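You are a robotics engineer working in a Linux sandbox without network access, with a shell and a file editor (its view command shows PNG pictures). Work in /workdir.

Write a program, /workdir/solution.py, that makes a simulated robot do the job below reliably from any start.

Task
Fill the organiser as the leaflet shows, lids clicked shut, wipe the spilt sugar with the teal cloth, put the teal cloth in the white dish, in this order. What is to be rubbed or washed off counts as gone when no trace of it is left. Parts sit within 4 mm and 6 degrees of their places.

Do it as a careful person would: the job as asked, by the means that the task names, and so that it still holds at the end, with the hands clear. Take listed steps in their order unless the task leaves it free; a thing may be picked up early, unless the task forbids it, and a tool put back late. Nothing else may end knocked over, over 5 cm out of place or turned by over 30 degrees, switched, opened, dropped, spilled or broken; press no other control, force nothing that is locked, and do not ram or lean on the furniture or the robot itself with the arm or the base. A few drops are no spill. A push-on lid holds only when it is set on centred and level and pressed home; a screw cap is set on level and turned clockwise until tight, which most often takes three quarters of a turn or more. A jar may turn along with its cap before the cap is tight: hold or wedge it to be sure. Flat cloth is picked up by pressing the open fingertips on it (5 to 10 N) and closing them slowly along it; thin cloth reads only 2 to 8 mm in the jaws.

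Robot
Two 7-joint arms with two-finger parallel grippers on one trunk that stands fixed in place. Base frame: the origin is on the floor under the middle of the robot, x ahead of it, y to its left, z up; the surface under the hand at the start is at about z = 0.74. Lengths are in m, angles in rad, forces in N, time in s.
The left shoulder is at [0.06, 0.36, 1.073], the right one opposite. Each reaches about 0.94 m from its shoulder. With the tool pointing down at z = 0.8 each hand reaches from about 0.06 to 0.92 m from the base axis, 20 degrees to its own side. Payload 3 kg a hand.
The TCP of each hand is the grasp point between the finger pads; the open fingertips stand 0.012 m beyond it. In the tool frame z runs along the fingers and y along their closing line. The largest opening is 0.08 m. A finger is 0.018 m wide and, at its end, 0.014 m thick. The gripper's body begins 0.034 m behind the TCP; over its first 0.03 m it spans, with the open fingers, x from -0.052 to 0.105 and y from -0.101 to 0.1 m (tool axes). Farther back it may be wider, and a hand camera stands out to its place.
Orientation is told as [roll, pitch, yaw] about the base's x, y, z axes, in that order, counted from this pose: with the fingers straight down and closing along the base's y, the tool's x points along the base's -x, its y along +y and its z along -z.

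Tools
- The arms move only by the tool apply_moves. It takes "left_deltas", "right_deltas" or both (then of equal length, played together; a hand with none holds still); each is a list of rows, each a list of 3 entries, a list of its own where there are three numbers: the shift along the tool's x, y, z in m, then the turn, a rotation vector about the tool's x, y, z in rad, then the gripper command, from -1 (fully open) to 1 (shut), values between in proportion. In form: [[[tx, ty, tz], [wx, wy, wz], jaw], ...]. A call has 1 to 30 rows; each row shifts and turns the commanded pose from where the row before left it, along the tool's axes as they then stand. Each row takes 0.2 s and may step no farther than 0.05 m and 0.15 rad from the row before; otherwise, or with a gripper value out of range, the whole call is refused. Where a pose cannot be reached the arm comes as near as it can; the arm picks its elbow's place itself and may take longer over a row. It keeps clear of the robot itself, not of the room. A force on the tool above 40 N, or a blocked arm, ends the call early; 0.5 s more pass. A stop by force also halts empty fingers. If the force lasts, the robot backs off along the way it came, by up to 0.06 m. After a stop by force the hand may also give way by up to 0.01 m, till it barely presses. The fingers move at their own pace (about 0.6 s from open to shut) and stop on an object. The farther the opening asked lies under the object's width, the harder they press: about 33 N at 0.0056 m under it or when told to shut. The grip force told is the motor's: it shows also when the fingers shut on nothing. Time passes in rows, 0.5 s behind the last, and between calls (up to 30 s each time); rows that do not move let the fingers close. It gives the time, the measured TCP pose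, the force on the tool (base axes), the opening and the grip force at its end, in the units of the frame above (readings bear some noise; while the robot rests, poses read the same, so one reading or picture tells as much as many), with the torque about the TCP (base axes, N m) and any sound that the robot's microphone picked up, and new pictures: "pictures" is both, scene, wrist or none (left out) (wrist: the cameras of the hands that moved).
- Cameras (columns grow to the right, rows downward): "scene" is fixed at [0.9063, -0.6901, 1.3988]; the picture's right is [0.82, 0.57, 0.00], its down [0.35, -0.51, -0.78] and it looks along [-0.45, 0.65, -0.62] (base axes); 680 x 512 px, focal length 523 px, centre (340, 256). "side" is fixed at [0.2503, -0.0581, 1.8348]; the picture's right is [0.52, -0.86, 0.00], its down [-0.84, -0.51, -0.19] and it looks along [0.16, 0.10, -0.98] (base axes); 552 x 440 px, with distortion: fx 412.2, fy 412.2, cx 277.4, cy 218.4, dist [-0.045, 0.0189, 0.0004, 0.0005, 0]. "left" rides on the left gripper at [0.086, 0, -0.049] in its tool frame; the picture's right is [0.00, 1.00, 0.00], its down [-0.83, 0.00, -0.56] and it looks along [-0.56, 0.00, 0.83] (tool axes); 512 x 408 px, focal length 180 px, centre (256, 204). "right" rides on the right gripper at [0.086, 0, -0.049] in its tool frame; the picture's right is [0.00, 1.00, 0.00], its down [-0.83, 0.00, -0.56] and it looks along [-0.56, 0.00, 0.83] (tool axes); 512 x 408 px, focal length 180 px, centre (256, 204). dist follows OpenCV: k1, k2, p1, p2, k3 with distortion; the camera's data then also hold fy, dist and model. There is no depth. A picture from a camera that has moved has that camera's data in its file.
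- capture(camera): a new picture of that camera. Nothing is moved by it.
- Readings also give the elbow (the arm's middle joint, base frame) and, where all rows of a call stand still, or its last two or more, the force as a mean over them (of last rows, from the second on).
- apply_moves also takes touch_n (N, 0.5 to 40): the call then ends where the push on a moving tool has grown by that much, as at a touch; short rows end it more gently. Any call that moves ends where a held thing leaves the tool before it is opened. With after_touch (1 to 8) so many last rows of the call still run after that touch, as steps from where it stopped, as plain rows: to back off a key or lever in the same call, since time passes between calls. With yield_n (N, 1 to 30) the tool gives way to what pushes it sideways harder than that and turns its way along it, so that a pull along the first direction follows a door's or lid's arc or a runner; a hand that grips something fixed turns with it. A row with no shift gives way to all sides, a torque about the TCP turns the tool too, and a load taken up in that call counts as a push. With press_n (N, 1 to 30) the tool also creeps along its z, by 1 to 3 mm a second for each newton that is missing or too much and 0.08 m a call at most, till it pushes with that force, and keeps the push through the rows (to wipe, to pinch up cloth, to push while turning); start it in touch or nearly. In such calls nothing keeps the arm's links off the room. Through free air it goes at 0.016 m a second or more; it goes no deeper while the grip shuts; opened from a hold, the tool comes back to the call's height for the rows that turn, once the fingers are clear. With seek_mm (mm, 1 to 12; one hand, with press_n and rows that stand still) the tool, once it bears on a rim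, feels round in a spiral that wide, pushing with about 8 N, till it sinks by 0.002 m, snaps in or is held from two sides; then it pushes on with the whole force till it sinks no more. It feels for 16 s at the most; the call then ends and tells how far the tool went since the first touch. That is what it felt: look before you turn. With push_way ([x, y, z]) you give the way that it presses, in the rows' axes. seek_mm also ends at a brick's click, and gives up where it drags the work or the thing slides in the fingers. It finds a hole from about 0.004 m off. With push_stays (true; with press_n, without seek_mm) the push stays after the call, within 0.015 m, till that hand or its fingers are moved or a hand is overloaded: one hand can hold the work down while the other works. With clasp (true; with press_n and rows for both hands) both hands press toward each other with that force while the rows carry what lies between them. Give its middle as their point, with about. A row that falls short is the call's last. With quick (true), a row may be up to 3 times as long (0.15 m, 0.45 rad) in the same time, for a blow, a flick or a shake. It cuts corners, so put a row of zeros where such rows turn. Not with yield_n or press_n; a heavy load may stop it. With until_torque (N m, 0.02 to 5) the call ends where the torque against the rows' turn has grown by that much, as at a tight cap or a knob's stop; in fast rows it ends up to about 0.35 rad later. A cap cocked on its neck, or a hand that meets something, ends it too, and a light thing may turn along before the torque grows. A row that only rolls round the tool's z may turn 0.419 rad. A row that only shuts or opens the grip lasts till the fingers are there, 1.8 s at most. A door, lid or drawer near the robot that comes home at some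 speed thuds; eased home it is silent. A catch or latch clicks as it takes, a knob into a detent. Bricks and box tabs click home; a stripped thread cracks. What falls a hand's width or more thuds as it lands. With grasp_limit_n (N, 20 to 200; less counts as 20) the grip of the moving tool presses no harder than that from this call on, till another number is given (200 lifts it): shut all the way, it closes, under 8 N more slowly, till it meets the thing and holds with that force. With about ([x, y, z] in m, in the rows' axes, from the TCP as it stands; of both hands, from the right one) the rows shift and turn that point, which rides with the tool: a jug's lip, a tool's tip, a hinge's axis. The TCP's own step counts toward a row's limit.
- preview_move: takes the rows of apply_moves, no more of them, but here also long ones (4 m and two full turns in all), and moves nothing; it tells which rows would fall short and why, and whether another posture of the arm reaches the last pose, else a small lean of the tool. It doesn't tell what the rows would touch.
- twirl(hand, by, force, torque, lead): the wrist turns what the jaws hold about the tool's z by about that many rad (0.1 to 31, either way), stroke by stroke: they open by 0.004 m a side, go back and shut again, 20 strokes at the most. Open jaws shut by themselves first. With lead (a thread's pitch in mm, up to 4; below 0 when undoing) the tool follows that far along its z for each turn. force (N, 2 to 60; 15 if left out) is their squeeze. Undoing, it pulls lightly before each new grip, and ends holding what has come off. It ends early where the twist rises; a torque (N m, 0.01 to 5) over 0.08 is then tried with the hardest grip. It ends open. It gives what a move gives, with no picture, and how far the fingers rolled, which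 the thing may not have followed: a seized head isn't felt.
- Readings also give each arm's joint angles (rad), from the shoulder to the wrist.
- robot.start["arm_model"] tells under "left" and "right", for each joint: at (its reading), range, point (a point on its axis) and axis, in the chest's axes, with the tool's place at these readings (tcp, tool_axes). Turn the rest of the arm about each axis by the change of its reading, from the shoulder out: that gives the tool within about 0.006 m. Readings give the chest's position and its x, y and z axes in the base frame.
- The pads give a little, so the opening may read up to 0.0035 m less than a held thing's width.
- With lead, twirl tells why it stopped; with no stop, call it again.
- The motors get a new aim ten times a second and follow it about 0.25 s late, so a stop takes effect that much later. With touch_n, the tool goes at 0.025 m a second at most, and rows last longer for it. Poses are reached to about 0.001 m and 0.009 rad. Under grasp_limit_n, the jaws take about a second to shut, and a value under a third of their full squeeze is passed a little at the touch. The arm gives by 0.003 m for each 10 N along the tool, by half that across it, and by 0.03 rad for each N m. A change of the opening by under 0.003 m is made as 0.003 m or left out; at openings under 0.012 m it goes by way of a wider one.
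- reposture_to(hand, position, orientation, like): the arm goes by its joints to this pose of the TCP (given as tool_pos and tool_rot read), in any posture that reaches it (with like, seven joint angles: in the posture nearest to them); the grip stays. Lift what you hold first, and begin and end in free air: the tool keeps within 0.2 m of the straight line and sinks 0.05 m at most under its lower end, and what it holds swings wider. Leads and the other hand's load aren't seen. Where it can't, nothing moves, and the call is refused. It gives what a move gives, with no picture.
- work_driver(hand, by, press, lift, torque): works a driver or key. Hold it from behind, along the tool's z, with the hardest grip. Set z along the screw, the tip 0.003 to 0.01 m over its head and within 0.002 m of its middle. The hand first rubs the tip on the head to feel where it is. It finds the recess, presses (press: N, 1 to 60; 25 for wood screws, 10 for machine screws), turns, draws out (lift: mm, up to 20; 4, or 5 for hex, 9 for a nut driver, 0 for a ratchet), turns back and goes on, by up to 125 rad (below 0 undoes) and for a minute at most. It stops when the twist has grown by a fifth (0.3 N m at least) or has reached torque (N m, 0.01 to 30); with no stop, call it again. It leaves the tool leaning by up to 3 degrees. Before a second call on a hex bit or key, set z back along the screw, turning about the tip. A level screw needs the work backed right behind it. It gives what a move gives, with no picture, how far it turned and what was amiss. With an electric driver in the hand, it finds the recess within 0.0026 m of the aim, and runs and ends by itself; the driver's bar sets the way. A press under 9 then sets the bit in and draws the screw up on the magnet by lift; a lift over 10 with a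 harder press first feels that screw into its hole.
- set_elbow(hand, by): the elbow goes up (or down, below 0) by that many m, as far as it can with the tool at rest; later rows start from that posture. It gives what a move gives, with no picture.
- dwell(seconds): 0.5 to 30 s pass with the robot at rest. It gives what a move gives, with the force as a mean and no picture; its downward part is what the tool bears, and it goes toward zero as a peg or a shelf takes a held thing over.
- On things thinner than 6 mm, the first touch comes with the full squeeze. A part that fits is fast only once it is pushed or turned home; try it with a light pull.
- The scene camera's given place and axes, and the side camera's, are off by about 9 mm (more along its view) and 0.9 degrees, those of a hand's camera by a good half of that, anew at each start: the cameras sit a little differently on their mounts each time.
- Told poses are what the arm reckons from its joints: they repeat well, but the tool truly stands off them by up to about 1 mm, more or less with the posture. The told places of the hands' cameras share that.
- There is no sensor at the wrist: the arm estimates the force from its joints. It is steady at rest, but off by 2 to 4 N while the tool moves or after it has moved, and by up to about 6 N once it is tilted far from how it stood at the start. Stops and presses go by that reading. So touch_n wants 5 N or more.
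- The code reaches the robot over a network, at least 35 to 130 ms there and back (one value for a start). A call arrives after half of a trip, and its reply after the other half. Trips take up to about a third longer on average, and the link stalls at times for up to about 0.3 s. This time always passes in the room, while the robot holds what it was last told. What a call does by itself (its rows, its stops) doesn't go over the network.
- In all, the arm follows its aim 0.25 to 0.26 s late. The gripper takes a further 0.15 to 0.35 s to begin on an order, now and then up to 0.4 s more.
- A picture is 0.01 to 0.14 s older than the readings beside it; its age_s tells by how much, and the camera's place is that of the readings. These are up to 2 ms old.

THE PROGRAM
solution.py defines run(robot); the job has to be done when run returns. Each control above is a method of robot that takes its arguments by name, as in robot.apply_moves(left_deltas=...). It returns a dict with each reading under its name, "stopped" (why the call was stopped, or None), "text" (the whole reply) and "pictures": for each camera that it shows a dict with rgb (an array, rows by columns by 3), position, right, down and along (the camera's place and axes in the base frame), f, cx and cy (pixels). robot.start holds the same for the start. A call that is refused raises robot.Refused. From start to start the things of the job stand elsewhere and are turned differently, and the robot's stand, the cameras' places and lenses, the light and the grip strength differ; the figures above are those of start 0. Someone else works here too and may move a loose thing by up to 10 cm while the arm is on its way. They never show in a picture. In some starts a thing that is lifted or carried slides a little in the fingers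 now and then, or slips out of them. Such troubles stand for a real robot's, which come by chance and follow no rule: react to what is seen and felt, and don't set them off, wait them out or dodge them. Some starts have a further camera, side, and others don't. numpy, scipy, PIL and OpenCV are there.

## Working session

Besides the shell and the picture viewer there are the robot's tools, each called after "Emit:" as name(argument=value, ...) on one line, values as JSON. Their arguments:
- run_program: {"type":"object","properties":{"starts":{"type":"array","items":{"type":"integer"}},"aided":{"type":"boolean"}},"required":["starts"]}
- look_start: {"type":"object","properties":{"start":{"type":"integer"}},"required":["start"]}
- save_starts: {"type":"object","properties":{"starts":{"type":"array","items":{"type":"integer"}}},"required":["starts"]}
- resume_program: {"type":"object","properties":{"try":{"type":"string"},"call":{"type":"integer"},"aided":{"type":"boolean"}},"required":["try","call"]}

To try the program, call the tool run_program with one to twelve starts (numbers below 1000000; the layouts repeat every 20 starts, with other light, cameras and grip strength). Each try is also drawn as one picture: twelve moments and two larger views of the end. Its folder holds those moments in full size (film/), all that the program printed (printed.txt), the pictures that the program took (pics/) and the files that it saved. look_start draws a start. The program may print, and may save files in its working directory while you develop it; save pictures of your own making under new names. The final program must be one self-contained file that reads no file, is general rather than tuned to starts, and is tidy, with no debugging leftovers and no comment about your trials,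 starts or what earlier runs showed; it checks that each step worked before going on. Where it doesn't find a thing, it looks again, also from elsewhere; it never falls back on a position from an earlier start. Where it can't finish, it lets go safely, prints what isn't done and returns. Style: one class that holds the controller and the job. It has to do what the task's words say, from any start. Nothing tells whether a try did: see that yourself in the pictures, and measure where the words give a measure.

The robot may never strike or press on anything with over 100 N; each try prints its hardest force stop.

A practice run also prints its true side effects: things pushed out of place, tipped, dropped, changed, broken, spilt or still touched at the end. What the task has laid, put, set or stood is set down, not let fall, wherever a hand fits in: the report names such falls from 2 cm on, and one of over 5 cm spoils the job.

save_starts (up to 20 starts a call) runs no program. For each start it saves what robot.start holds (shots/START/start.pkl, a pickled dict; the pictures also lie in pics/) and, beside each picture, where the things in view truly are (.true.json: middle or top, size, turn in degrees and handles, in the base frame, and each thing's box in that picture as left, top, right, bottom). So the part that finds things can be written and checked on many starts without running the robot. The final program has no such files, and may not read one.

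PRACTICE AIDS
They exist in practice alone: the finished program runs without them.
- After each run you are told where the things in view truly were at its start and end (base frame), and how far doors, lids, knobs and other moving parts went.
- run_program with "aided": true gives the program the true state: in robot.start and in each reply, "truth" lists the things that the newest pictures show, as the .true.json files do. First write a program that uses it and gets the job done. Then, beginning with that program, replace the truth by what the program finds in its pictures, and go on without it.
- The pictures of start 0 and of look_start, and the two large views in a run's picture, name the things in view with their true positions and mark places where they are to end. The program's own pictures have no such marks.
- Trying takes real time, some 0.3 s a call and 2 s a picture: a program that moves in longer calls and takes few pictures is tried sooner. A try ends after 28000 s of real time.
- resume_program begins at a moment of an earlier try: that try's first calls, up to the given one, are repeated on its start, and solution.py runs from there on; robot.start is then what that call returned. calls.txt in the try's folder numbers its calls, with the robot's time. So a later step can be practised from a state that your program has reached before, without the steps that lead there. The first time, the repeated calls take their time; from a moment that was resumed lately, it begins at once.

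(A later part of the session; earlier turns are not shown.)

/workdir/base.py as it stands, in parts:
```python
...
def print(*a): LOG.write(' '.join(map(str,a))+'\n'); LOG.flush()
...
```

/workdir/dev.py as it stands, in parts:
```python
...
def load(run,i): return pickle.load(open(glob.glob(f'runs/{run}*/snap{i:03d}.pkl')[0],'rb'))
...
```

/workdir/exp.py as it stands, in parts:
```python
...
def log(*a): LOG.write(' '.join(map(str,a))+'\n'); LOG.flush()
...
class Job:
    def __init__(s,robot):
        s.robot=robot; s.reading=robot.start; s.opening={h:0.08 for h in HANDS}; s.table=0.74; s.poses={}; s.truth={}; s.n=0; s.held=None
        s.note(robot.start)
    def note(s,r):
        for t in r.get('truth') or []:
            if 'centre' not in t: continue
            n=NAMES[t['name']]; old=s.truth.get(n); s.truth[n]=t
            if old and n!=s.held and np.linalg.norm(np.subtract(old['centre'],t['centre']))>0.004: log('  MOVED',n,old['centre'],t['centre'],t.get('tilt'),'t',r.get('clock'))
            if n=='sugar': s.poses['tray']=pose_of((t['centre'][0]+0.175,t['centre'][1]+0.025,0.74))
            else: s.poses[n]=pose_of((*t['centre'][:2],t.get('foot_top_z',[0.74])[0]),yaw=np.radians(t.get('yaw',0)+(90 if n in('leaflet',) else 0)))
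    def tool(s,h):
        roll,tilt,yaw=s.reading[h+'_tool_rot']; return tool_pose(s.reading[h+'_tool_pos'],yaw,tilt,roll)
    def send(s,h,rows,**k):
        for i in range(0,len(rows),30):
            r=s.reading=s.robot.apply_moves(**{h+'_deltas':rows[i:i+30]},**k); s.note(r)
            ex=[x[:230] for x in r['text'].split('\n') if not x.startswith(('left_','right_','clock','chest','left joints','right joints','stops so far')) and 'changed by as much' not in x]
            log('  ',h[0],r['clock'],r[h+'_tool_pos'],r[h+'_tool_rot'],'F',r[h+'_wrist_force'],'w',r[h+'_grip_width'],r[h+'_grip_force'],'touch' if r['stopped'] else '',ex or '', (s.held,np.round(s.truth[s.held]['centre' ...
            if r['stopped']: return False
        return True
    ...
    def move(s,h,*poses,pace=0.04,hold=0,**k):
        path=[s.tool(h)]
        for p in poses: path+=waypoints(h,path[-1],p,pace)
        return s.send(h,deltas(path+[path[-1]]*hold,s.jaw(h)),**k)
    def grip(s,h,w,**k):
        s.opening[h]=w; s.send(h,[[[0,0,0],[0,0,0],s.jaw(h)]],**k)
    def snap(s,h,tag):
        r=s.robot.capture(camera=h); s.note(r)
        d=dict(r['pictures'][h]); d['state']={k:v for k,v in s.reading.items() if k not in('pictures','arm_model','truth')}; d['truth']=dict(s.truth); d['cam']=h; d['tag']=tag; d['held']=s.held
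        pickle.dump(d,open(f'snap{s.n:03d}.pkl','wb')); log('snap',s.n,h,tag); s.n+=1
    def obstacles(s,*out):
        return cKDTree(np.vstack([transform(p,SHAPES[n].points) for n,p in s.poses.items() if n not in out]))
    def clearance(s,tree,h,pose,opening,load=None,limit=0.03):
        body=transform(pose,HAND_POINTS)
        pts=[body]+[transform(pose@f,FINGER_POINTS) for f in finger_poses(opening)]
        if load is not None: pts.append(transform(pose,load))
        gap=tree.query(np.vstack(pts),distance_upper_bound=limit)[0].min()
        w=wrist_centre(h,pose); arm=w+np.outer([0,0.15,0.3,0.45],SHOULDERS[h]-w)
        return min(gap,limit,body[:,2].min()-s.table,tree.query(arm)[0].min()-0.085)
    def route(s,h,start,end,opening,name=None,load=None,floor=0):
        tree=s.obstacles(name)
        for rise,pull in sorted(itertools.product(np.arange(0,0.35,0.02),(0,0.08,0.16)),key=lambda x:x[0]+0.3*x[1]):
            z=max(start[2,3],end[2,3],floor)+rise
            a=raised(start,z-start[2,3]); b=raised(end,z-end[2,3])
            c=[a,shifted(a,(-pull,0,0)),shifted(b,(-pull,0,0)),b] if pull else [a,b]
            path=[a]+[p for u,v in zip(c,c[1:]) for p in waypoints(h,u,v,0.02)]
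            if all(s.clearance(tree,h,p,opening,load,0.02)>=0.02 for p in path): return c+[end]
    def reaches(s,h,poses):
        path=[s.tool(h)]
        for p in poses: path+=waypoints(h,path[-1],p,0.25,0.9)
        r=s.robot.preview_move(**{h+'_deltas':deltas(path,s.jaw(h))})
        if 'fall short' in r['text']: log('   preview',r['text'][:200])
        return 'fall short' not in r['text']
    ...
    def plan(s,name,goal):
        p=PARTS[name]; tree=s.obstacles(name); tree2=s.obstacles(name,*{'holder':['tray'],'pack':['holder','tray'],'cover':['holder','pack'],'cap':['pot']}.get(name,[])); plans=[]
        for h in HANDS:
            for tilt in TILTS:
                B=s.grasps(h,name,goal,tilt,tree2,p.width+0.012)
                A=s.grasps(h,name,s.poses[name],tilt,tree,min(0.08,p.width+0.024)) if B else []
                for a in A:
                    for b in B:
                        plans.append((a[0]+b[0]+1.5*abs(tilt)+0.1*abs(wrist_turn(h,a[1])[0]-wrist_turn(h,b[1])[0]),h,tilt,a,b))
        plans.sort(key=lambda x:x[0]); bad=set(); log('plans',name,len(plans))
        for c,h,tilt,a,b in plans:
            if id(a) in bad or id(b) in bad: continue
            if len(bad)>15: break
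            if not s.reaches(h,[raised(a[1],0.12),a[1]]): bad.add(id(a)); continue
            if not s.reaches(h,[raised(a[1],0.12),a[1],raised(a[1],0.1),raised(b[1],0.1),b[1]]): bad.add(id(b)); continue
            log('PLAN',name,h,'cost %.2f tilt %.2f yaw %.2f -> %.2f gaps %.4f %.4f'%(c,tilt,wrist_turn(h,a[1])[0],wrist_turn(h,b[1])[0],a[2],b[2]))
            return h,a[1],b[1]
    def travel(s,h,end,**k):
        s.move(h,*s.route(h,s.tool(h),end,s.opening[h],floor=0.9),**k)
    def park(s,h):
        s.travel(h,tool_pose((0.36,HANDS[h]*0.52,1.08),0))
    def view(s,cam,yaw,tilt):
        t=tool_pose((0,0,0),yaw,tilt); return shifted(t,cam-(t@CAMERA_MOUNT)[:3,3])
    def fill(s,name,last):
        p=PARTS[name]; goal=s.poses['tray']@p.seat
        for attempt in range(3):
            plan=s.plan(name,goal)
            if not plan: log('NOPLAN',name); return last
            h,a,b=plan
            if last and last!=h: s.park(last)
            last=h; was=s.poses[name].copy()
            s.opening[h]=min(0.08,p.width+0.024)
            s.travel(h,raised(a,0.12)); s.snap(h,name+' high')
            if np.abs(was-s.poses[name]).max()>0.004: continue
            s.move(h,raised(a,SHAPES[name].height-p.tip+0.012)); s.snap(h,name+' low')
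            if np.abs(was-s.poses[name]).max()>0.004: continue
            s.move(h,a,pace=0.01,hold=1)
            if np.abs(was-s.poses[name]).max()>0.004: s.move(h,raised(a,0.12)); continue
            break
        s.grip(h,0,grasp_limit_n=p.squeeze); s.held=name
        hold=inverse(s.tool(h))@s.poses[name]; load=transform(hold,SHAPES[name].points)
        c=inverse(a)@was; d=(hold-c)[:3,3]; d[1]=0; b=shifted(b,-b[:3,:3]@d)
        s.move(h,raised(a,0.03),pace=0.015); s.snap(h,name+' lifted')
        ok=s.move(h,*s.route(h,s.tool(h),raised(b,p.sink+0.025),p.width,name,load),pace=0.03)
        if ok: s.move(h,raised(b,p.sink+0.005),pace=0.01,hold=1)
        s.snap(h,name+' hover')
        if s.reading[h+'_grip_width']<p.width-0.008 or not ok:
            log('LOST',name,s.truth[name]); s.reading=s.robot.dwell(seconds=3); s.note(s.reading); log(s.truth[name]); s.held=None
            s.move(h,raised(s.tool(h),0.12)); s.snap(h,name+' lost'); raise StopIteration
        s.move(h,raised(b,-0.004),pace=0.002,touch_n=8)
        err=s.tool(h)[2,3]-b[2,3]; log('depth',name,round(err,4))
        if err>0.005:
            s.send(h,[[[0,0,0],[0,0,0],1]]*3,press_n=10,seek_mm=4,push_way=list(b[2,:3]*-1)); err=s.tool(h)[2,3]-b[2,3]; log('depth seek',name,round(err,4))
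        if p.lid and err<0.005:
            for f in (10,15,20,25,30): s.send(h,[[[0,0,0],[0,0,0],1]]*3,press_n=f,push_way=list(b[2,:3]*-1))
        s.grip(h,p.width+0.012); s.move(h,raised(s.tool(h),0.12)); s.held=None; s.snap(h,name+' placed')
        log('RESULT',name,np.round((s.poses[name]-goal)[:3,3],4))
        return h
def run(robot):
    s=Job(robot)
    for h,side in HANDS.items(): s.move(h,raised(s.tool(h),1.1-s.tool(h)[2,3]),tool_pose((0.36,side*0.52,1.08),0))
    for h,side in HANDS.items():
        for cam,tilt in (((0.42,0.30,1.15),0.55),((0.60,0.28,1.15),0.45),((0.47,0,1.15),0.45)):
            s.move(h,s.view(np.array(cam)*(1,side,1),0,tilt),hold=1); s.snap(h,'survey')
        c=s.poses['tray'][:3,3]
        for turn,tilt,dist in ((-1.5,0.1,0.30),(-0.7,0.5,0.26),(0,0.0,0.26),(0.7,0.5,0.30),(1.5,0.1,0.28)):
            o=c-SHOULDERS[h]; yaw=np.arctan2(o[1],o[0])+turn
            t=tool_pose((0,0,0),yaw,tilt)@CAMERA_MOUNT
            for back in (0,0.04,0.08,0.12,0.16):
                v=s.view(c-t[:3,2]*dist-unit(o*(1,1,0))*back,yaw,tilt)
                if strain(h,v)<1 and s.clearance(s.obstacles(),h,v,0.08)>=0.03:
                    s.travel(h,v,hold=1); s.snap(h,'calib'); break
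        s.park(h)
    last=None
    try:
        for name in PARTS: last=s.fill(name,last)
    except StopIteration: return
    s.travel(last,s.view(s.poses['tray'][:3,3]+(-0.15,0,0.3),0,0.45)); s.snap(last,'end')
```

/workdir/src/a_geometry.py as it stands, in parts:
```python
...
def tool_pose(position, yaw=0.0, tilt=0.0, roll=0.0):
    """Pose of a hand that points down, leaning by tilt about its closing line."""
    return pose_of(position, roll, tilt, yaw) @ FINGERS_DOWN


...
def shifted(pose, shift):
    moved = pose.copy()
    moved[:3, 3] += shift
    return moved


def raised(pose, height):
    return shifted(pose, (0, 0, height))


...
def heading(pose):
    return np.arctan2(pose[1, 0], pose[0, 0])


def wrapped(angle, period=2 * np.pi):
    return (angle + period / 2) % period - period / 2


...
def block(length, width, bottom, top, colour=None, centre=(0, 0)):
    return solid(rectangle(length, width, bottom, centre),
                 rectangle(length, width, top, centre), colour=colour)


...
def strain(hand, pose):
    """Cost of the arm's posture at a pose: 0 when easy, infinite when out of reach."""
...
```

```bash
cd /workdir && grep -E "plans|preview|NOPLAN" runs/010_start2/log.txt | cut -c1-300; ls runs/010_start2 | head -20; cat runs/010_start1/printed.txt | tail -5; cat > layouts.py <<'EOF'
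import json,numpy as np,glob
NAMES={'tissue holder':'holder','tissue pack':'pack','tissue cover':'cover','peach flask':'flask','soy sauce cruet':'soy','vinegar cruet':'vinegar','toothpick pot':'pot','toothpick cap':'cap','teal cloth':'cloth','white dish':'dish','leaflet':'leaflet','spilt sugar':'sugar'}
def truth(i):
    out={}
    for f in glob.glob(f'shots/{i}/pics/*.true.json'):
        d=json.load(open(f))
        for t in (d if isinstance(d,list) else d['things']):
            if t['name'] in NAMES and 'centre' in t: out[NAMES[t['name']]]=t
    return out
if __name__=='__main__':
    for i in range(20):
        T=truth(i)
        print(i,' '.join('%s(%.2f,%.2f)'%(n,*T[n]['centre'][:2]) if n in T else n+'?' for n in ['sugar','holder','pack','cover','flask','soy','vinegar','pot','cap','dish','leaflet']))
EOF
python layouts.py
```

```text
plans holder 26
plans pack 30
   preview left hand would fall short: row 5, 6, 7 (row 5: the arm would meet the other arm; short by 0.009 m and 0.035 rad; no clear posture reaches the last pose from here)
plans cover 14
   preview left hand would fall short: row 6, 7 (row 6: the arm would meet the other arm; short by 0.098 m and 0.035 rad; no clear posture reaches the last pose from here)
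   preview left hand would fall short: row 6, 7 (row 6: the arm would meet the other arm; short by 0.07 m and 0.035 rad; no clear posture reaches the last pose from here; it does with the tool turned by [-0.367,
   preview left hand would fall short: row 6, 7 (row 6: the arm would meet the other arm; short by 0.129 m and 0.052 rad; no clear posture reaches the last pose from here)
   preview left hand would fall short: row 6, 7 (row 6: the arm would meet the other arm; short by 0.046 m and 0.017 rad; no clear posture reaches the last pose from here; it does with the tool turned by [-0.367
   preview left hand would fall short: row 5, 6, 7 (row 5: the arm would meet the other arm; short by 0.02 m and 0.017 rad; no clear posture reaches the last pose from here)
   preview left hand would fall short: row 6, 7 (row 6: the arm would meet the other arm; short by 0.021 m and 0.017 rad; no clear posture reaches the last pose from here; it does with the tool turned by [-0.192
   preview left hand would fall short: row 5, 6, 7 (row 5: the arm would meet the other arm; short by 0.041 m and 0.017 rad; no clear posture reaches the last pose from here; it does with the tool turned by [0.3
NOPLAN cover
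plans flask 13536
   preview left hand would fall short: row 3, 4 (row 3: the arm would meet the other arm; short by 0.187 m and 0.471 rad; another posture of the arm reaches the last pose)
   preview left hand would fall short: row 3, 4 (row 3: the arm would meet the other arm; short by 0.178 m and 0.401 rad; another posture of the arm reaches the last pose)
   preview left hand would fall short: row 3, 4 (row 3: the arm would meet the other arm; short by 0.167 m and 0.332 rad; another posture of the arm reaches the last pose)
   preview left hand would fall short: row 3, 4 (row 3: the arm would meet the other arm; short by 0.194 m and 0.541 rad; another posture of the arm reaches the last pose)
   preview left hand would fall short: row 3, 4 (row 3: the arm would meet the other arm; short by 0.152 m and 0.279 rad; another posture of the arm reaches the last pose)
   preview left hand would fall short: row 3, 4 (row 3: the arm would meet the other arm; short by 0.199 m and 0.593 rad; another posture of the arm reaches the last pose)
   preview left hand would fall short: row 3, 4 (row 3: the arm would meet the other arm; short by 0.135 m and 0.209 rad; another posture of the arm reaches the last pose)
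   preview left hand would fall short: row 3, 4 (row 3: the arm would meet the other arm; short by 0.201 m and 0.646 rad; another posture of the arm reaches the last pose)
   preview left hand would fall short: row 3, 4 (row 3: the arm would meet the other arm; short by 0.082 m and 0.122 rad; another posture of the arm reaches the last pose)
   preview left hand would fall short: row 3, 4 (row 3: the arm would meet the other arm; short by 0.195 m and 0.681 rad; another posture of the arm reaches the last pose)
   preview left hand would fall short: row 3, 4 (row 3: the arm would meet the other arm; short by 0.082 m and 0.087 rad; another posture of the arm reaches the last pose)
   preview left hand would fall short: row 3, 4, 5 (row 3: the arm would meet the other arm; short by 0.014 m and 0.052 rad; another posture of the arm reaches the last pose)
   preview left hand would fall short: row 3, 4 (row 3: the arm would meet the other arm; short by 0.082 m and 0.07 rad; another posture of the arm reaches the last pose)
   preview left hand would fall short: row 3, 4, 5 (row 3: the arm would meet the other arm; short by 0.017 m and 0.07 rad; another posture of the arm reaches the last pose)
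   preview left hand would fall short: row 3, 4 (row 3: the arm would meet the other arm; short by 0.082 m and 0.052 rad; another posture of the arm reaches the last pose)
   preview left hand would fall short: row 3, 4, 5 (row 3: the arm would meet the other arm; short by 0.019 m and 0.087 rad; another posture of the arm reaches the last pose)
NOPLAN flask
plans soy 15551
plans vinegar 15528
   preview left hand would fall short: row 5, 6 (row 5: the arm would meet the other arm; short by 0.168 m and 0.052 rad; no clear posture reaches the last pose from here)
plans pot 3725
plans cap 1977
calls.txt
film
film.png
log.txt
pics
printed.txt
snap000.pkl
snap001.pkl
snap002.pkl
snap003.pkl
snap004.pkl
snap005.pkl
snap006.pkl
snap007.pkl
snap008.pkl
snap009.pkl
snap010.pkl
snap011.pkl
snap012.pkl
snap013.pkl
0 sugar(0.40,0.00) holder(0.40,0.19) pack(0.33,0.04) cover(0.62,0.27) flask(0.59,-0.14) soy(0.38,-0.17) vinegar(0.40,-0.03) pot(0.40,-0.33) cap(0.30,-0.17) dish(0.54,-0.35) leaflet(0.85,-0.09)
1 sugar(0.49,-0.10) holder(0.74,0.27) pack(0.52,-0.15) cover(0.62,0.12) flask(0.52,0.07) soy(0.47,-0.51) vinegar(0.64,-0.26) pot(0.54,-0.40) cap(0.44,-0.16) dish(0.68,-0.41) leaflet?
2 sugar(0.40,-0.10) holder(0.64,0.12) pack(0.37,0.12) cover(0.66,0.28) flask(0.34,-0.20) soy(0.46,0.00) vinegar(0.49,0.10) pot(0.34,-0.41) cap(0.69,-0.11) dish(0.52,-0.41) leaflet(0.85,-0.13)
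3 sugar(0.34,-0.10) holder(0.58,0.11) pack(0.40,0.05) cover(0.58,0.21) flask(0.41,-0.14) soy(0.54,-0.26) vinegar(0.43,-0.27) pot(0.30,-0.35) cap(0.32,-0.25) dish(0.48,-0.42) leaflet(0.79,-0.01)
4 sugar(0.45,-0.10) holder(0.76,0.08) pack(0.46,0.06) cover(0.63,0.26) flask(0.46,-0.14) soy(0.43,-0.30) vinegar(0.44,-0.06) pot(0.48,-0.47) cap(0.55,-0.33) dish(0.71,-0.38) leaflet?
5 sugar(0.55,0.00) holder(0.83,0.36) pack(0.63,0.19) cover(0.46,0.11) flask(0.77,0.21) soy(0.48,-0.01) vinegar(0.52,-0.11) pot(0.73,-0.37) cap(0.45,-0.17) dish(0.67,-0.20) leaflet?
6 sugar(0.55,-0.15) holder(0.80,0.07) pack(0.58,-0.06) cover(0.65,0.16) flask(0.55,-0.43) soy(0.60,0.03) vinegar(0.59,-0.35) pot(0.49,-0.56) cap(0.53,-0.15) dish? leaflet?
7 sugar(0.49,-0.05) holder(0.74,0.19) pack(0.47,0.11) cover(0.62,0.18) flask(0.55,-0.02) soy(0.46,-0.07) vinegar(0.45,-0.17) pot(0.49,-0.34) cap(0.45,0.00) dish(0.65,-0.30) leaflet?
8 sugar(0.40,-0.05) holder(0.70,0.21) pack(0.44,0.12) cover(0.55,0.29) flask(0.35,-0.23) soy(0.43,-0.01) vinegar(0.35,0.04) pot(0.35,-0.08) cap(0.51,-0.33) dish(0.63,-0.25) leaflet(0.84,-0.09)
9 sugar(0.49,-0.05) holder(0.73,0.21) pack(0.47,0.01) cover(0.61,0.23) flask(0.53,-0.13) soy(0.56,-0.04) vinegar(0.53,-0.41) pot(0.51,-0.31) cap(0.43,-0.22) dish(0.70,-0.31) leaflet(0.93,0.08)
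10 sugar(0.34,0.00) holder(0.59,0.35) pack(0.33,0.04) cover(0.40,0.18) flask(0.42,-0.17) soy(0.50,-0.12) vinegar(0.26,-0.05) pot(0.30,-0.13) cap(0.32,-0.32) dish(0.47,-0.37) leaflet(0.70,-0.00)
11 sugar(0.49,-0.10) holder(0.73,0.14) pack(0.46,0.07) cover(0.68,0.34) flask(0.54,-0.18) soy(0.57,-0.00) vinegar(0.63,-0.23) pot(0.48,-0.33) cap(0.41,-0.20) dish(0.66,-0.46) leaflet?
12 sugar(0.45,0.00) holder(0.79,0.26) pack(0.46,0.08) cover(0.59,0.34) flask(0.47,-0.04) soy(0.69,-0.16) vinegar(0.40,-0.20) pot(0.56,-0.14) cap(0.47,-0.18) dish(0.52,-0.34) leaflet(0.90,-0.04)
13 sugar(0.55,-0.05) holder(0.65,0.17) pack(0.61,0.02) cover(0.52,0.13) flask(0.46,-0.13) soy(0.52,-0.30) vinegar(0.54,-0.03) pot(0.56,-0.45) cap(0.71,-0.18) dish(0.72,-0.38) leaflet?
14 sugar(0.45,-0.10) holder(0.69,0.27) pack(0.57,0.19) cover(0.69,0.13) flask(0.46,-0.14) soy(0.72,-0.22) vinegar(0.51,0.01) pot(0.40,-0.44) cap(0.43,-0.30) dish(0.57,-0.46) leaflet(0.89,-0.08)
15 sugar(0.55,0.05) holder(0.81,0.26) pack(0.50,0.18) cover(0.62,0.25) flask(0.53,-0.19) soy(0.61,-0.04) vinegar(0.44,-0.13) pot(0.56,0.04) cap(0.50,-0.28) dish(0.73,-0.28) leaflet?
16 sugar(0.45,-0.05) holder(0.74,0.21) pack(0.47,0.12) cover(0.58,0.28) flask(0.43,-0.05) soy(0.44,-0.21) vinegar(0.38,-0.13) pot(0.54,-0.26) cap(0.59,-0.17) dish(0.71,-0.37) leaflet?
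17 sugar(0.45,0.05) holder(0.74,0.30) pack(0.53,0.25) cover(0.56,0.37) flask(0.38,0.21) soy(0.50,-0.03) vinegar(0.44,-0.18) pot(0.52,-0.16) cap(0.63,-0.12) dish(0.53,-0.34) leaflet(0.82,-0.02)
18 sugar(0.40,-0.05) holder(0.61,0.26) pack(0.45,0.11) cover(0.50,0.37) flask(0.30,-0.00) soy(0.39,-0.07) vinegar(0.36,0.16) pot(0.38,-0.39) cap(0.34,-0.19) dish(0.58,-0.29) leaflet(0.83,0.01)
19 sugar(0.40,-0.05) holder(0.62,0.22) pack(0.40,0.05) cover(0.53,0.24) flask(0.37,-0.12) soy(0.49,-0.24) vinegar(0.38,-0.03) pot(0.38,-0.36) cap(0.45,-0.06) dish(0.57,-0.39) leaflet(0.83,-0.09)
```

```bash
cd /workdir && python - <<'EOF'
s=open('exp.py').read()
s=s.replace("if 'centre' not in t: continue","if 'centre' not in t or t['name'] not in NAMES: continue")
s=s.replace("""            if id(a) in bad or id(b) in bad: continue
""","""            if id(a) in bad or id(b) in bad: continue
            s.use(h)
""")
s=s.replace("            if last and last!=h: s.park(last)\n","")
s=s.replace("s.n=0; s.held=None","s.n=0; s.held=None; s.active=None")
s=s.replace("    def view(s,cam,yaw,tilt):","""    def use(s,h):
        if s.active not in (None,h): s.park(s.active)
        s.active=h
    def view(s,cam,yaw,tilt):""")
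s=s.replace("s.move(h,raised(s.tool(h),0.12)); s.snap(h,name+' lost'); raise StopIteration","""s.opening[h]=0.08; s.move(h,raised(s.tool(h),0.12)); s.snap(h,name+' lost')
            if s.truth[name]['tilt']>5: raise StopIteration
            return s.fill(name,h)""")
s=s.replace("        s.move(h,raised(a,0.03),pace=0.015); s.snap(h,name+' lifted')\n        ok=s.move(h,*s.route","        ok=s.move(h,raised(a,0.03),pace=0.015); s.snap(h,name+' lifted')\n        ok=ok and s.move(h,*s.route")
s=s.replace("""        if ok: s.move(h,raised(b,p.sink+0.005),pace=0.01,hold=1)
        s.snap(h,name+' hover')
""","""        if ok: ok=s.move(h,raised(b,p.sink+0.005),pace=0.01,hold=1)
        s.snap(h,name+' hover')
        if ok:
            d=goal[:2,3]-s.truth[name]['centre'][:2]
            if np.abs(d).max()>0.0012:
                log('SLID',name,d,s.truth[name]); b=shifted(b,(*d,0)); s.move(h,raised(b,p.sink+0.005),pace=0.01,hold=1); s.snap(h,name+' hover')
""")
s=s.replace("for f in (10,15,20,25,30): s.send(h,[[[0,0,0],[0,0,0],1]]*3,press_n=f,push_way=list(b[2,:3]*-1))","""for f in (10,15,20,25,30):
                if 'snap' in s.reading['text']: break
                s.send(h,[[[0,0,0],[0,0,0],1]]*3,press_n=f,push_way=list(b[2,:3]*-1))
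            log('CLICK',name,'snap' in s.reading['text'],f,s.reading[h+'_wrist_force'])""")
s=s.replace("def run(robot):","""    def cloth_poses(s,h,base,z,spins):
        out=[]; tree=s.obstacles('cloth','dish')
        for spin in spins:
            pose=tool_pose((*base[:2,3],z),heading(base)+spin)
            c=strain(h,pose); g=s.clearance(tree,h,pose,0.08)
            if c<np.inf and g>0.01: out.append((c-g*10+0.1*abs(wrapped(heading(base)+spin)),pose))
        return [p for c,p in sorted(out,key=lambda x:x[0])]
    def cloth(s):
        h='left'; s.use(h); s.opening[h]=0.08
        a=s.cloth_poses(h,s.poses['cloth'],0.755,np.arange(4)*np.pi/2)[0]
        s.travel(h,raised(a,0.14)); s.snap(h,'cloth high')
        a=s.cloth_poses(h,s.poses['cloth'],0.755,np.arange(4)*np.pi/2)[0]
        s.move(h,raised(a,0.02)); s.move(h,a,pace=0.002,touch_n=6)
        s.opening[h]=0; s.held='cloth'
        s.send(h,[[[0,0,0],[0,0,0],float(j)] for j in list(np.linspace(-1,1,13)[1:])+[1]*3],press_n=8,grasp_limit_n=200)
        s.move(h,raised(s.tool(h),0.10),pace=0.02); s.snap(h,'cloth lifted')
        c=np.array(s.truth['sugar']['centre']); c[2]=0.76
        s.travel(h,tool_pose(c+(0,0.0,0.16))); s.snap(h,'sugar before')
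        s.move(h,tool_pose(c+(-0.01,0.10,0.08)),tool_pose(c+(-0.01,0.10,0.015)))
        s.move(h,tool_pose(c+(-0.01,0.10,-0.005)),pace=0.002,touch_n=6)
        c[2]=s.tool(h)[2,3]
        s.move(h,tool_pose(c+(-0.01,-0.10,0)),pace=0.015,press_n=6); c[2]=s.tool(h)[2,3]
        s.move(h,tool_pose(c+(0.015,-0.10,0)),tool_pose(c+(0.015,0.10,0)),pace=0.015,press_n=6)
        s.move(h,raised(s.tool(h),0.16),pace=0.02); s.snap(h,'sugar after')
        c[2]=0.76
        goals=[p for p in s.cloth_poses(h,s.poses['dish'],0.775,np.arange(12)*np.pi/6) if s.reaches(h,[raised(p,0.12),p])]
        if not goals:
            log('RELAY cloth')
            s.move(h,tool_pose(c+(0,0,0.12)),tool_pose(c+(0,0,0.015))); s.move(h,tool_pose(c+(0,0,-0.005)),pace=0.002,touch_n=6)
            s.grip(h,0.03); s.move(h,raised(s.tool(h),0.14),pace=0.02); s.held=None; s.snap(h,'cloth down')
            h='right'; s.use(h); s.opening[h]=0.08
            s.travel(h,tool_pose(c+(0,0,0.14))); s.snap(h,'cloth again')
            c[:2]=s.truth['cloth']['centre'][:2]
            s.move(h,tool_pose(c+(0,0,0.02))); s.move(h,tool_pose(c+(0,0,-0.0055)),pace=0.002,touch_n=6)
            s.opening[h]=0; s.held='cloth'
            s.send(h,[[[0,0,0],[0,0,0],float(j)] for j in list(np.linspace(-1,1,13)[1:])+[1]*3],grasp_limit_n=200,**({'press_n':8} if s.reading['stopped'] else {}))
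            s.move(h,raised(s.tool(h),0.10),pace=0.02); s.snap(h,'cloth lifted')
            goals=[p for p in s.cloth_poses(h,s.poses['dish'],0.775,np.arange(12)*np.pi/6) if s.reaches(h,[raised(p,0.12),p])]
        b=goals[0]
        s.move(h,*s.route(h,s.tool(h),raised(b,0.12),0.01,'cloth',block(0.13,0.08,0,0.06).points,floor=0.9)); s.snap(h,'dish high')
        b[:2,3]=s.poses['dish'][:2,3]
        s.move(h,raised(b,0.12),raised(b,0.01)); s.move(h,raised(b,-0.018),pace=0.002,touch_n=6)
        s.grip(h,0.04); s.move(h,raised(s.tool(h),0.14),pace=0.02); s.held=None; s.snap(h,'cloth placed'); log('CLOTH',s.truth['cloth'],s.truth['dish'])
def run(robot):""")
s=s.replace("""    s.travel(last,s.view(s.poses['tray'][:3,3]+(-0.15,0,0.3),0,0.45)); s.snap(last,'end')
""","""    s.travel(last,s.view(s.poses['tray'][:3,3]+(-0.15,0,0.3),0,0.45)); s.snap(last,'end')
    s.cloth()
""")
s=s.replace("s.truth[s.held]['tilt']) if s.held","s.truth[s.held].get('tilt')) if s.held")
open('exp.py','w').write(s)
EOF
cat src/a_geometry.py exp.py > solution.py; python -c "import ast;ast.parse(open('solution.py').read())"
```

```text
(no output)
```

Emit:
run_program(starts=[1,10,6], aided=true)

```text
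start 1: the program ran to its end; ended at 352 s after 242 calls; force stops 0; side effects: none; picture: runs/011_start1/film.png
truly, at the start (base frame, m): tissue holder middle [0.741, 0.265, 0.755], turned -33.0 degrees; tissue pack middle [0.517, -0.146, 0.763], turned 110.0 degrees; peach flask middle [0.517, 0.07, 0.8], turned 98.0 degrees; soy sauce cruet middle [0.468, -0.514, 0.783], turned 83.0 degrees; vinegar cruet middle [0.635, -0.26, 0.783], turned 96.0 degrees; toothpick pot middle [0.541, -0.404, 0.77], turned -152.0 degrees; tissue cover middle [0.616, 0.125, 0.762], turned -94.0 degrees; toothpick cap middle [0.439, -0.162, 0.752], turned 25.0 degrees; teal cloth middle [0.478, 0.241, 0.745], its own corners [[0.424, 0.293, 0.741], [0.421, 0.287, 0.744], [0.421, 0.286, 0.746], [0.429, 0.291, 0.749]], 28% lying open; spilt sugar middle [0.495, -0.1, 0.74], turned 90.0 degrees; white dish top [0.678, -0.415, 0.743], turned 87.0 degrees; white dish middle [0.678, -0.415, 0.748], turned -93.0 degrees
truly, at the end (base frame, m): tissue holder middle [0.704, -0.032, 0.761], turned -90.0 degrees; tissue pack middle [0.705, -0.032, 0.773], turned 90.0 degrees; peach flask middle [0.706, -0.153, 0.806], turned 100.0 degrees; soy sauce cruet middle [0.629, 0.004, 0.789], turned 89.0 degrees; vinegar cruet middle [0.63, -0.074, 0.789], turned 90.0 degrees; toothpick pot middle [0.631, -0.153, 0.777], turned -150.0 degrees; tissue cover middle [0.704, -0.032, 0.784], turned -90.0 degrees; toothpick cap middle [0.631, -0.153, 0.802], turned 20.0 degrees; teal cloth middle [0.683, -0.408, 0.757], its own corners [[0.643, -0.357, 0.745], [0.64, -0.367, 0.748], [0.641, -0.365, 0.751], [0.649, -0.364, 0.752]], 22% lying open; spilt sugar middle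 [0.495, -0.1, 0.74], turned 90.0 degrees; white dish top [0.678, -0.415, 0.743], turned 87.0 degrees; white dish middle [0.678, -0.415, 0.748], turned -93.0 degrees; leaflet middle [0.909, -0.119, 0.873], turned -98.0 degrees

start 10: the program ran to its end; ended at 171 s after 122 calls; force stops 0; side effects: none; picture: runs/011_start10/film.png
truly, at the start (base frame, m): tissue holder middle [0.592, 0.346, 0.755], turned 142.0 degrees; tissue pack middle [0.332, 0.044, 0.763], turned -24.0 degrees; peach flask middle [0.416, -0.165, 0.8], turned 97.0 degrees; soy sauce cruet middle [0.501, -0.12, 0.783], turned 150.0 degrees; vinegar cruet middle [0.262, -0.046, 0.783], turned 57.0 degrees; toothpick pot middle [0.297, -0.13, 0.77], turned 87.0 degrees; tissue cover middle [0.396, 0.184, 0.762], turned -76.0 degrees; toothpick cap middle [0.317, -0.324, 0.752], turned -111.0 degrees; teal cloth middle [0.328, 0.341, 0.745], its own corners [[0.274, 0.393, 0.741], [0.271, 0.387, 0.744], [0.271, 0.386, 0.746], [0.279, 0.391, 0.749]], 28% lying open; spilt sugar middle [0.345, 0.0, 0.74], turned 90.0 degrees; white dish top [0.473, -0.367, 0.743], turned -10.0 degrees; leaflet middle [0.701, -0.001, 0.873], turned -96.0 degrees; white dish middle [0.473, -0.367, 0.748], turned 170.0 degrees
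truly, at the end (base frame, m): tissue holder middle [0.592, 0.346, 0.755], turned 142.0 degrees; tissue pack middle [0.555, 0.069, 0.769], turned 90.0 degrees; peach flask middle [0.554, -0.053, 0.806], turned 100.0 degrees; soy sauce cruet middle [0.356, -0.114, 0.76], turned 84.0 degrees; vinegar cruet middle [0.262, -0.046, 0.783], turned 57.0 degrees; toothpick pot middle [0.297, -0.13, 0.771], turned 87.0 degrees; tissue cover middle [0.555, 0.069, 0.774], turned -90.0 degrees; toothpick cap middle [0.317, -0.324, 0.752], turned -111.0 degrees; teal cloth middle [0.328, 0.341, 0.745], its own corners [[0.274, 0.393, 0.741], [0.271, 0.387, 0.744], [0.271, 0.386, 0.746], [0.279, 0.391, 0.749]], 28% lying open; spilt sugar middle [0.345, 0.0, 0.74], turned 90.0 degrees; white dish top [0.473, -0.367, 0.743], turned -10.0 degrees; leaflet middle [0.704, -0.001, 0.873], turned -96.0 degrees; white dish middle [0.473, -0.367, 0.748], turned 170.0 degrees; brush comb middle [0.41, -0.815, 0.751], turned -90.0 degrees

start 6: the program ran to its end; ended at 325 s after 213 calls; force stops 1, the hardest at 40 N; side effects: none; picture: runs/011_start6/film.png
truly, at the start (base frame, m): tissue holder middle [0.8, 0.066, 0.755], turned -28.0 degrees; tissue pack middle [0.579, -0.055, 0.763], turned 26.0 degrees; peach flask middle [0.553, -0.428, 0.8], turned -62.0 degrees; soy sauce cruet middle [0.6, 0.029, 0.783], turned 105.0 degrees; vinegar cruet middle [0.59, -0.349, 0.783], turned -105.0 degrees; toothpick pot middle [0.495, -0.556, 0.77], turned -143.0 degrees; tissue cover middle [0.65, 0.162, 0.762], turned -87.0 degrees; toothpick cap middle [0.53, -0.147, 0.752], turned 131.0 degrees; teal cloth middle [0.528, 0.191, 0.745], its own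 corners [[0.474, 0.243, 0.741], [0.472, 0.237, 0.744], [0.471, 0.235, 0.746], [0.479, 0.241, 0.749]], 28% lying open; spilt sugar middle [0.545, -0.15, 0.74], turned 90.0 degrees; white dish top [0.761, -0.44, 0.743], turned 79.0 degrees
truly, at the end (base frame, m): tissue holder middle [0.8, 0.066, 0.755], turned -28.0 degrees; tissue pack middle [0.755, -0.081, 0.769], turned 90.0 degrees; peach flask middle [0.755, -0.202, 0.806], turned -59.0 degrees; soy sauce cruet middle [0.68, -0.046, 0.789], turned 99.0 degrees; vinegar cruet middle [0.681, -0.125, 0.789], turned -100.0 degrees; toothpick pot middle [0.681, -0.203, 0.777], turned -140.0 degrees; tissue cover middle [0.754, -0.083, 0.774], turned -90.0 degrees; toothpick cap middle [0.681, -0.203, 0.802], turned 129.0 degrees; teal cloth middle [0.757, -0.436, 0.765], its own corners [[0.705, -0.421, 0.745], [0.703, -0.428, 0.748], [0.7, -0.421, 0.754], [0.707, -0.418, 0.756]], 15% lying open; spilt sugar middle [0.545, -0.15, 0.74], turned 90.0 degrees; white dish top [0.761, -0.44, 0.743], turned 79.0 degrees; white dish middle [0.761, -0.44, 0.748], turned -101.0 degrees; leaflet middle [1.004, -0.066, 0.873], turned -87.0 degrees
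```

```bash
cd /workdir && for s in 1 10 6; do echo "== $s"; grep -E "MOVED|LOST|NOPLAN|^PLAN|RESULT|SLID|CLICK|RELAY|plans (holder|cover)|preview|depth seek|40 N|heard" runs/011_start$s/log.txt | cut -c1-250; done
```

```text
== 1
plans holder 6
PLAN holder left cost 0.19 tilt 0.00 yaw -0.58 -> -1.57 gaps 0.0200 0.0200
RESULT holder [0. 0. 0.]
PLAN pack left cost 0.09 tilt 0.00 yaw -1.22 -> -1.57 gaps 0.0184 0.0200
RESULT pack [ 0.001 -0.001  0.001]
plans cover 10
PLAN cover left cost 0.34 tilt -0.15 yaw -1.64 -> -1.57 gaps 0.0173 0.0200
   l 125.8 [0.7047, -0.0318, 0.7979] [0.0, -0.15, -1.567] F [-1.1, 1.3, 14.4] w 0.0591 37.9  ['heard: snap'] ('cover', array([ 0.0003, -0.0002, -0.0139]), 0)
CLICK cover True 20 [-1.1, 1.3, 14.4]
RESULT cover [0. 0. 0.]
PLAN flask right cost 0.03 tilt 0.00 yaw 1.54 -> 1.57 gaps 0.0200 0.0200
LOST flask {'name': 'peach flask', 'centre': [0.549, -0.092, 0.8], 'size': [0.056, 0.056, 0.12], 'yaw': 102.0, 'tilt': 0, 'foot_top_z': [0.74, 0.86]}
PLAN flask right cost 0.01 tilt 0.00 yaw 1.26 -> 1.22 gaps 0.0200 0.0200
RESULT flask [0.002 0.    0.   ]
PLAN soy right cost 0.05 tilt 0.00 yaw 0.58 -> 0.70 gaps 0.0200 0.0200
RESULT soy [-0.001  0.001  0.   ]
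PLAN vinegar right cost 0.12 tilt 0.00 yaw 0.10 -> -0.00 gaps 0.0200 0.0200
RESULT vinegar [0.    0.001 0.   ]
PLAN pot right cost 0.73 tilt -0.45 yaw 0.66 -> 0.70 gaps 0.0200 0.0183
RESULT pot [-0.001  0.     0.   ]
PLAN cap right cost 0.75 tilt -0.45 yaw 0.79 -> 0.70 gaps 0.0189 0.0193
   r 267.1 [0.631, -0.1536, 0.8089] [0.002, -0.456, 0.698] F [-5.2, -0.4, 22.9] w 0.034 38.3  ['heard: snap'] ('cap', array([ 0.    ,  0.0006, -0.0069]), 0)
CLICK cap True 30 [-5.2, -0.4, 22.9]
RESULT cap [0.001 0.    0.   ]
RELAY cloth
== 10
plans holder 0
NOPLAN holder
PLAN pack right cost 4.53 tilt 0.30 yaw -0.42 -> 1.57 gaps 0.0075 0.0051
RESULT pack [ 0.     0.001 -0.003]
plans cover 9
PLAN cover right cost 1.69 tilt 0.15 yaw 1.82 -> 1.57 gaps 0.0200 0.0080
LOST cover {'name': 'tissue cover', 'centre': [0.396, 0.184, 0.762], 'size': [0.131, 0.059, 0.044], 'yaw': -76.0, 'tilt': 0, 'foot_top_z': [0.74, 0.784]}
plans cover 9
PLAN cover right cost 1.69 tilt 0.15 yaw 1.82 -> 1.57 gaps 0.0200 0.0080
CLICK cover False 30 [-4.3, -5.9, 34.6]
RESULT cover [ 0.001  0.001 -0.01 ]
PLAN flask right cost 0.01 tilt 0.00 yaw 1.34 -> 1.40 gaps 0.0200 0.0200
RESULT flask [0. 0. 0.]
PLAN soy left cost 0.21 tilt 0.00 yaw -1.57 -> -1.57 gaps 0.0156 0.0200
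LOST soy {'name': 'soy sauce cruet', 'centre': [0.356, -0.114, 0.76], 'size': [0.04, 0.04, 0.086], 'yaw': 84.0, 'tilt': 90, 'foot_top_z': [0.734, 0.786]}
== 6
plans holder 0
NOPLAN holder
PLAN pack right cost 0.18 tilt 0.00 yaw 0.45 -> 1.57 gaps 0.0193 0.0200
RESULT pack [ 0.     0.001 -0.003]
plans cover 12
PLAN cover right cost 0.60 tilt -0.30 yaw 1.62 -> 1.57 gaps 0.0199 0.0200
   r 110.3 [0.7544, -0.0833, 0.7771] [0.0, -0.3, 1.569] F [1.5, 0.5, 3.9] w 0.0591 33.2 touch ['stopped in row 2 (right hand): the force on the tool passed its limit at 40 N (the readings are from after the stop); the commanded pose is now the measur
CLICK cover False 30 [1.5, 0.5, 3.9]
RESULT cover [ 0.    -0.001 -0.01 ]
PLAN flask right cost 0.02 tilt 0.00 yaw 0.66 -> 0.70 gaps 0.0200 0.0200
RESULT flask [0.001 0.001 0.   ]
PLAN soy left cost 0.01 tilt 0.00 yaw -1.31 -> -1.40 gaps 0.0200 0.0200
RESULT soy [0.    0.001 0.   ]
PLAN vinegar right cost 0.06 tilt 0.00 yaw 1.48 -> 1.57 gaps 0.0200 0.0200
RESULT vinegar [0.001 0.    0.   ]
PLAN pot right cost 0.79 tilt -0.45 yaw 0.65 -> 0.70 gaps 0.0200 0.0172
RESULT pot [ 0.    -0.001  0.   ]
PLAN cap right cost 0.76 tilt -0.45 yaw 0.72 -> 0.70 gaps 0.0189 0.0183
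   r 235.2 [0.6807, -0.203, 0.8081] [0.0, -0.452, 0.7] F [-3.5, 1.2, 19.2] w 0.0342 32.9  ['heard: snap'] ('cap', array([ 0.0003,  0.    , -0.0061]), 0)
CLICK cap True 25 [-3.5, 1.2, 19.2]
RESULT cap [0.001 0.    0.   ]
RELAY cloth
```

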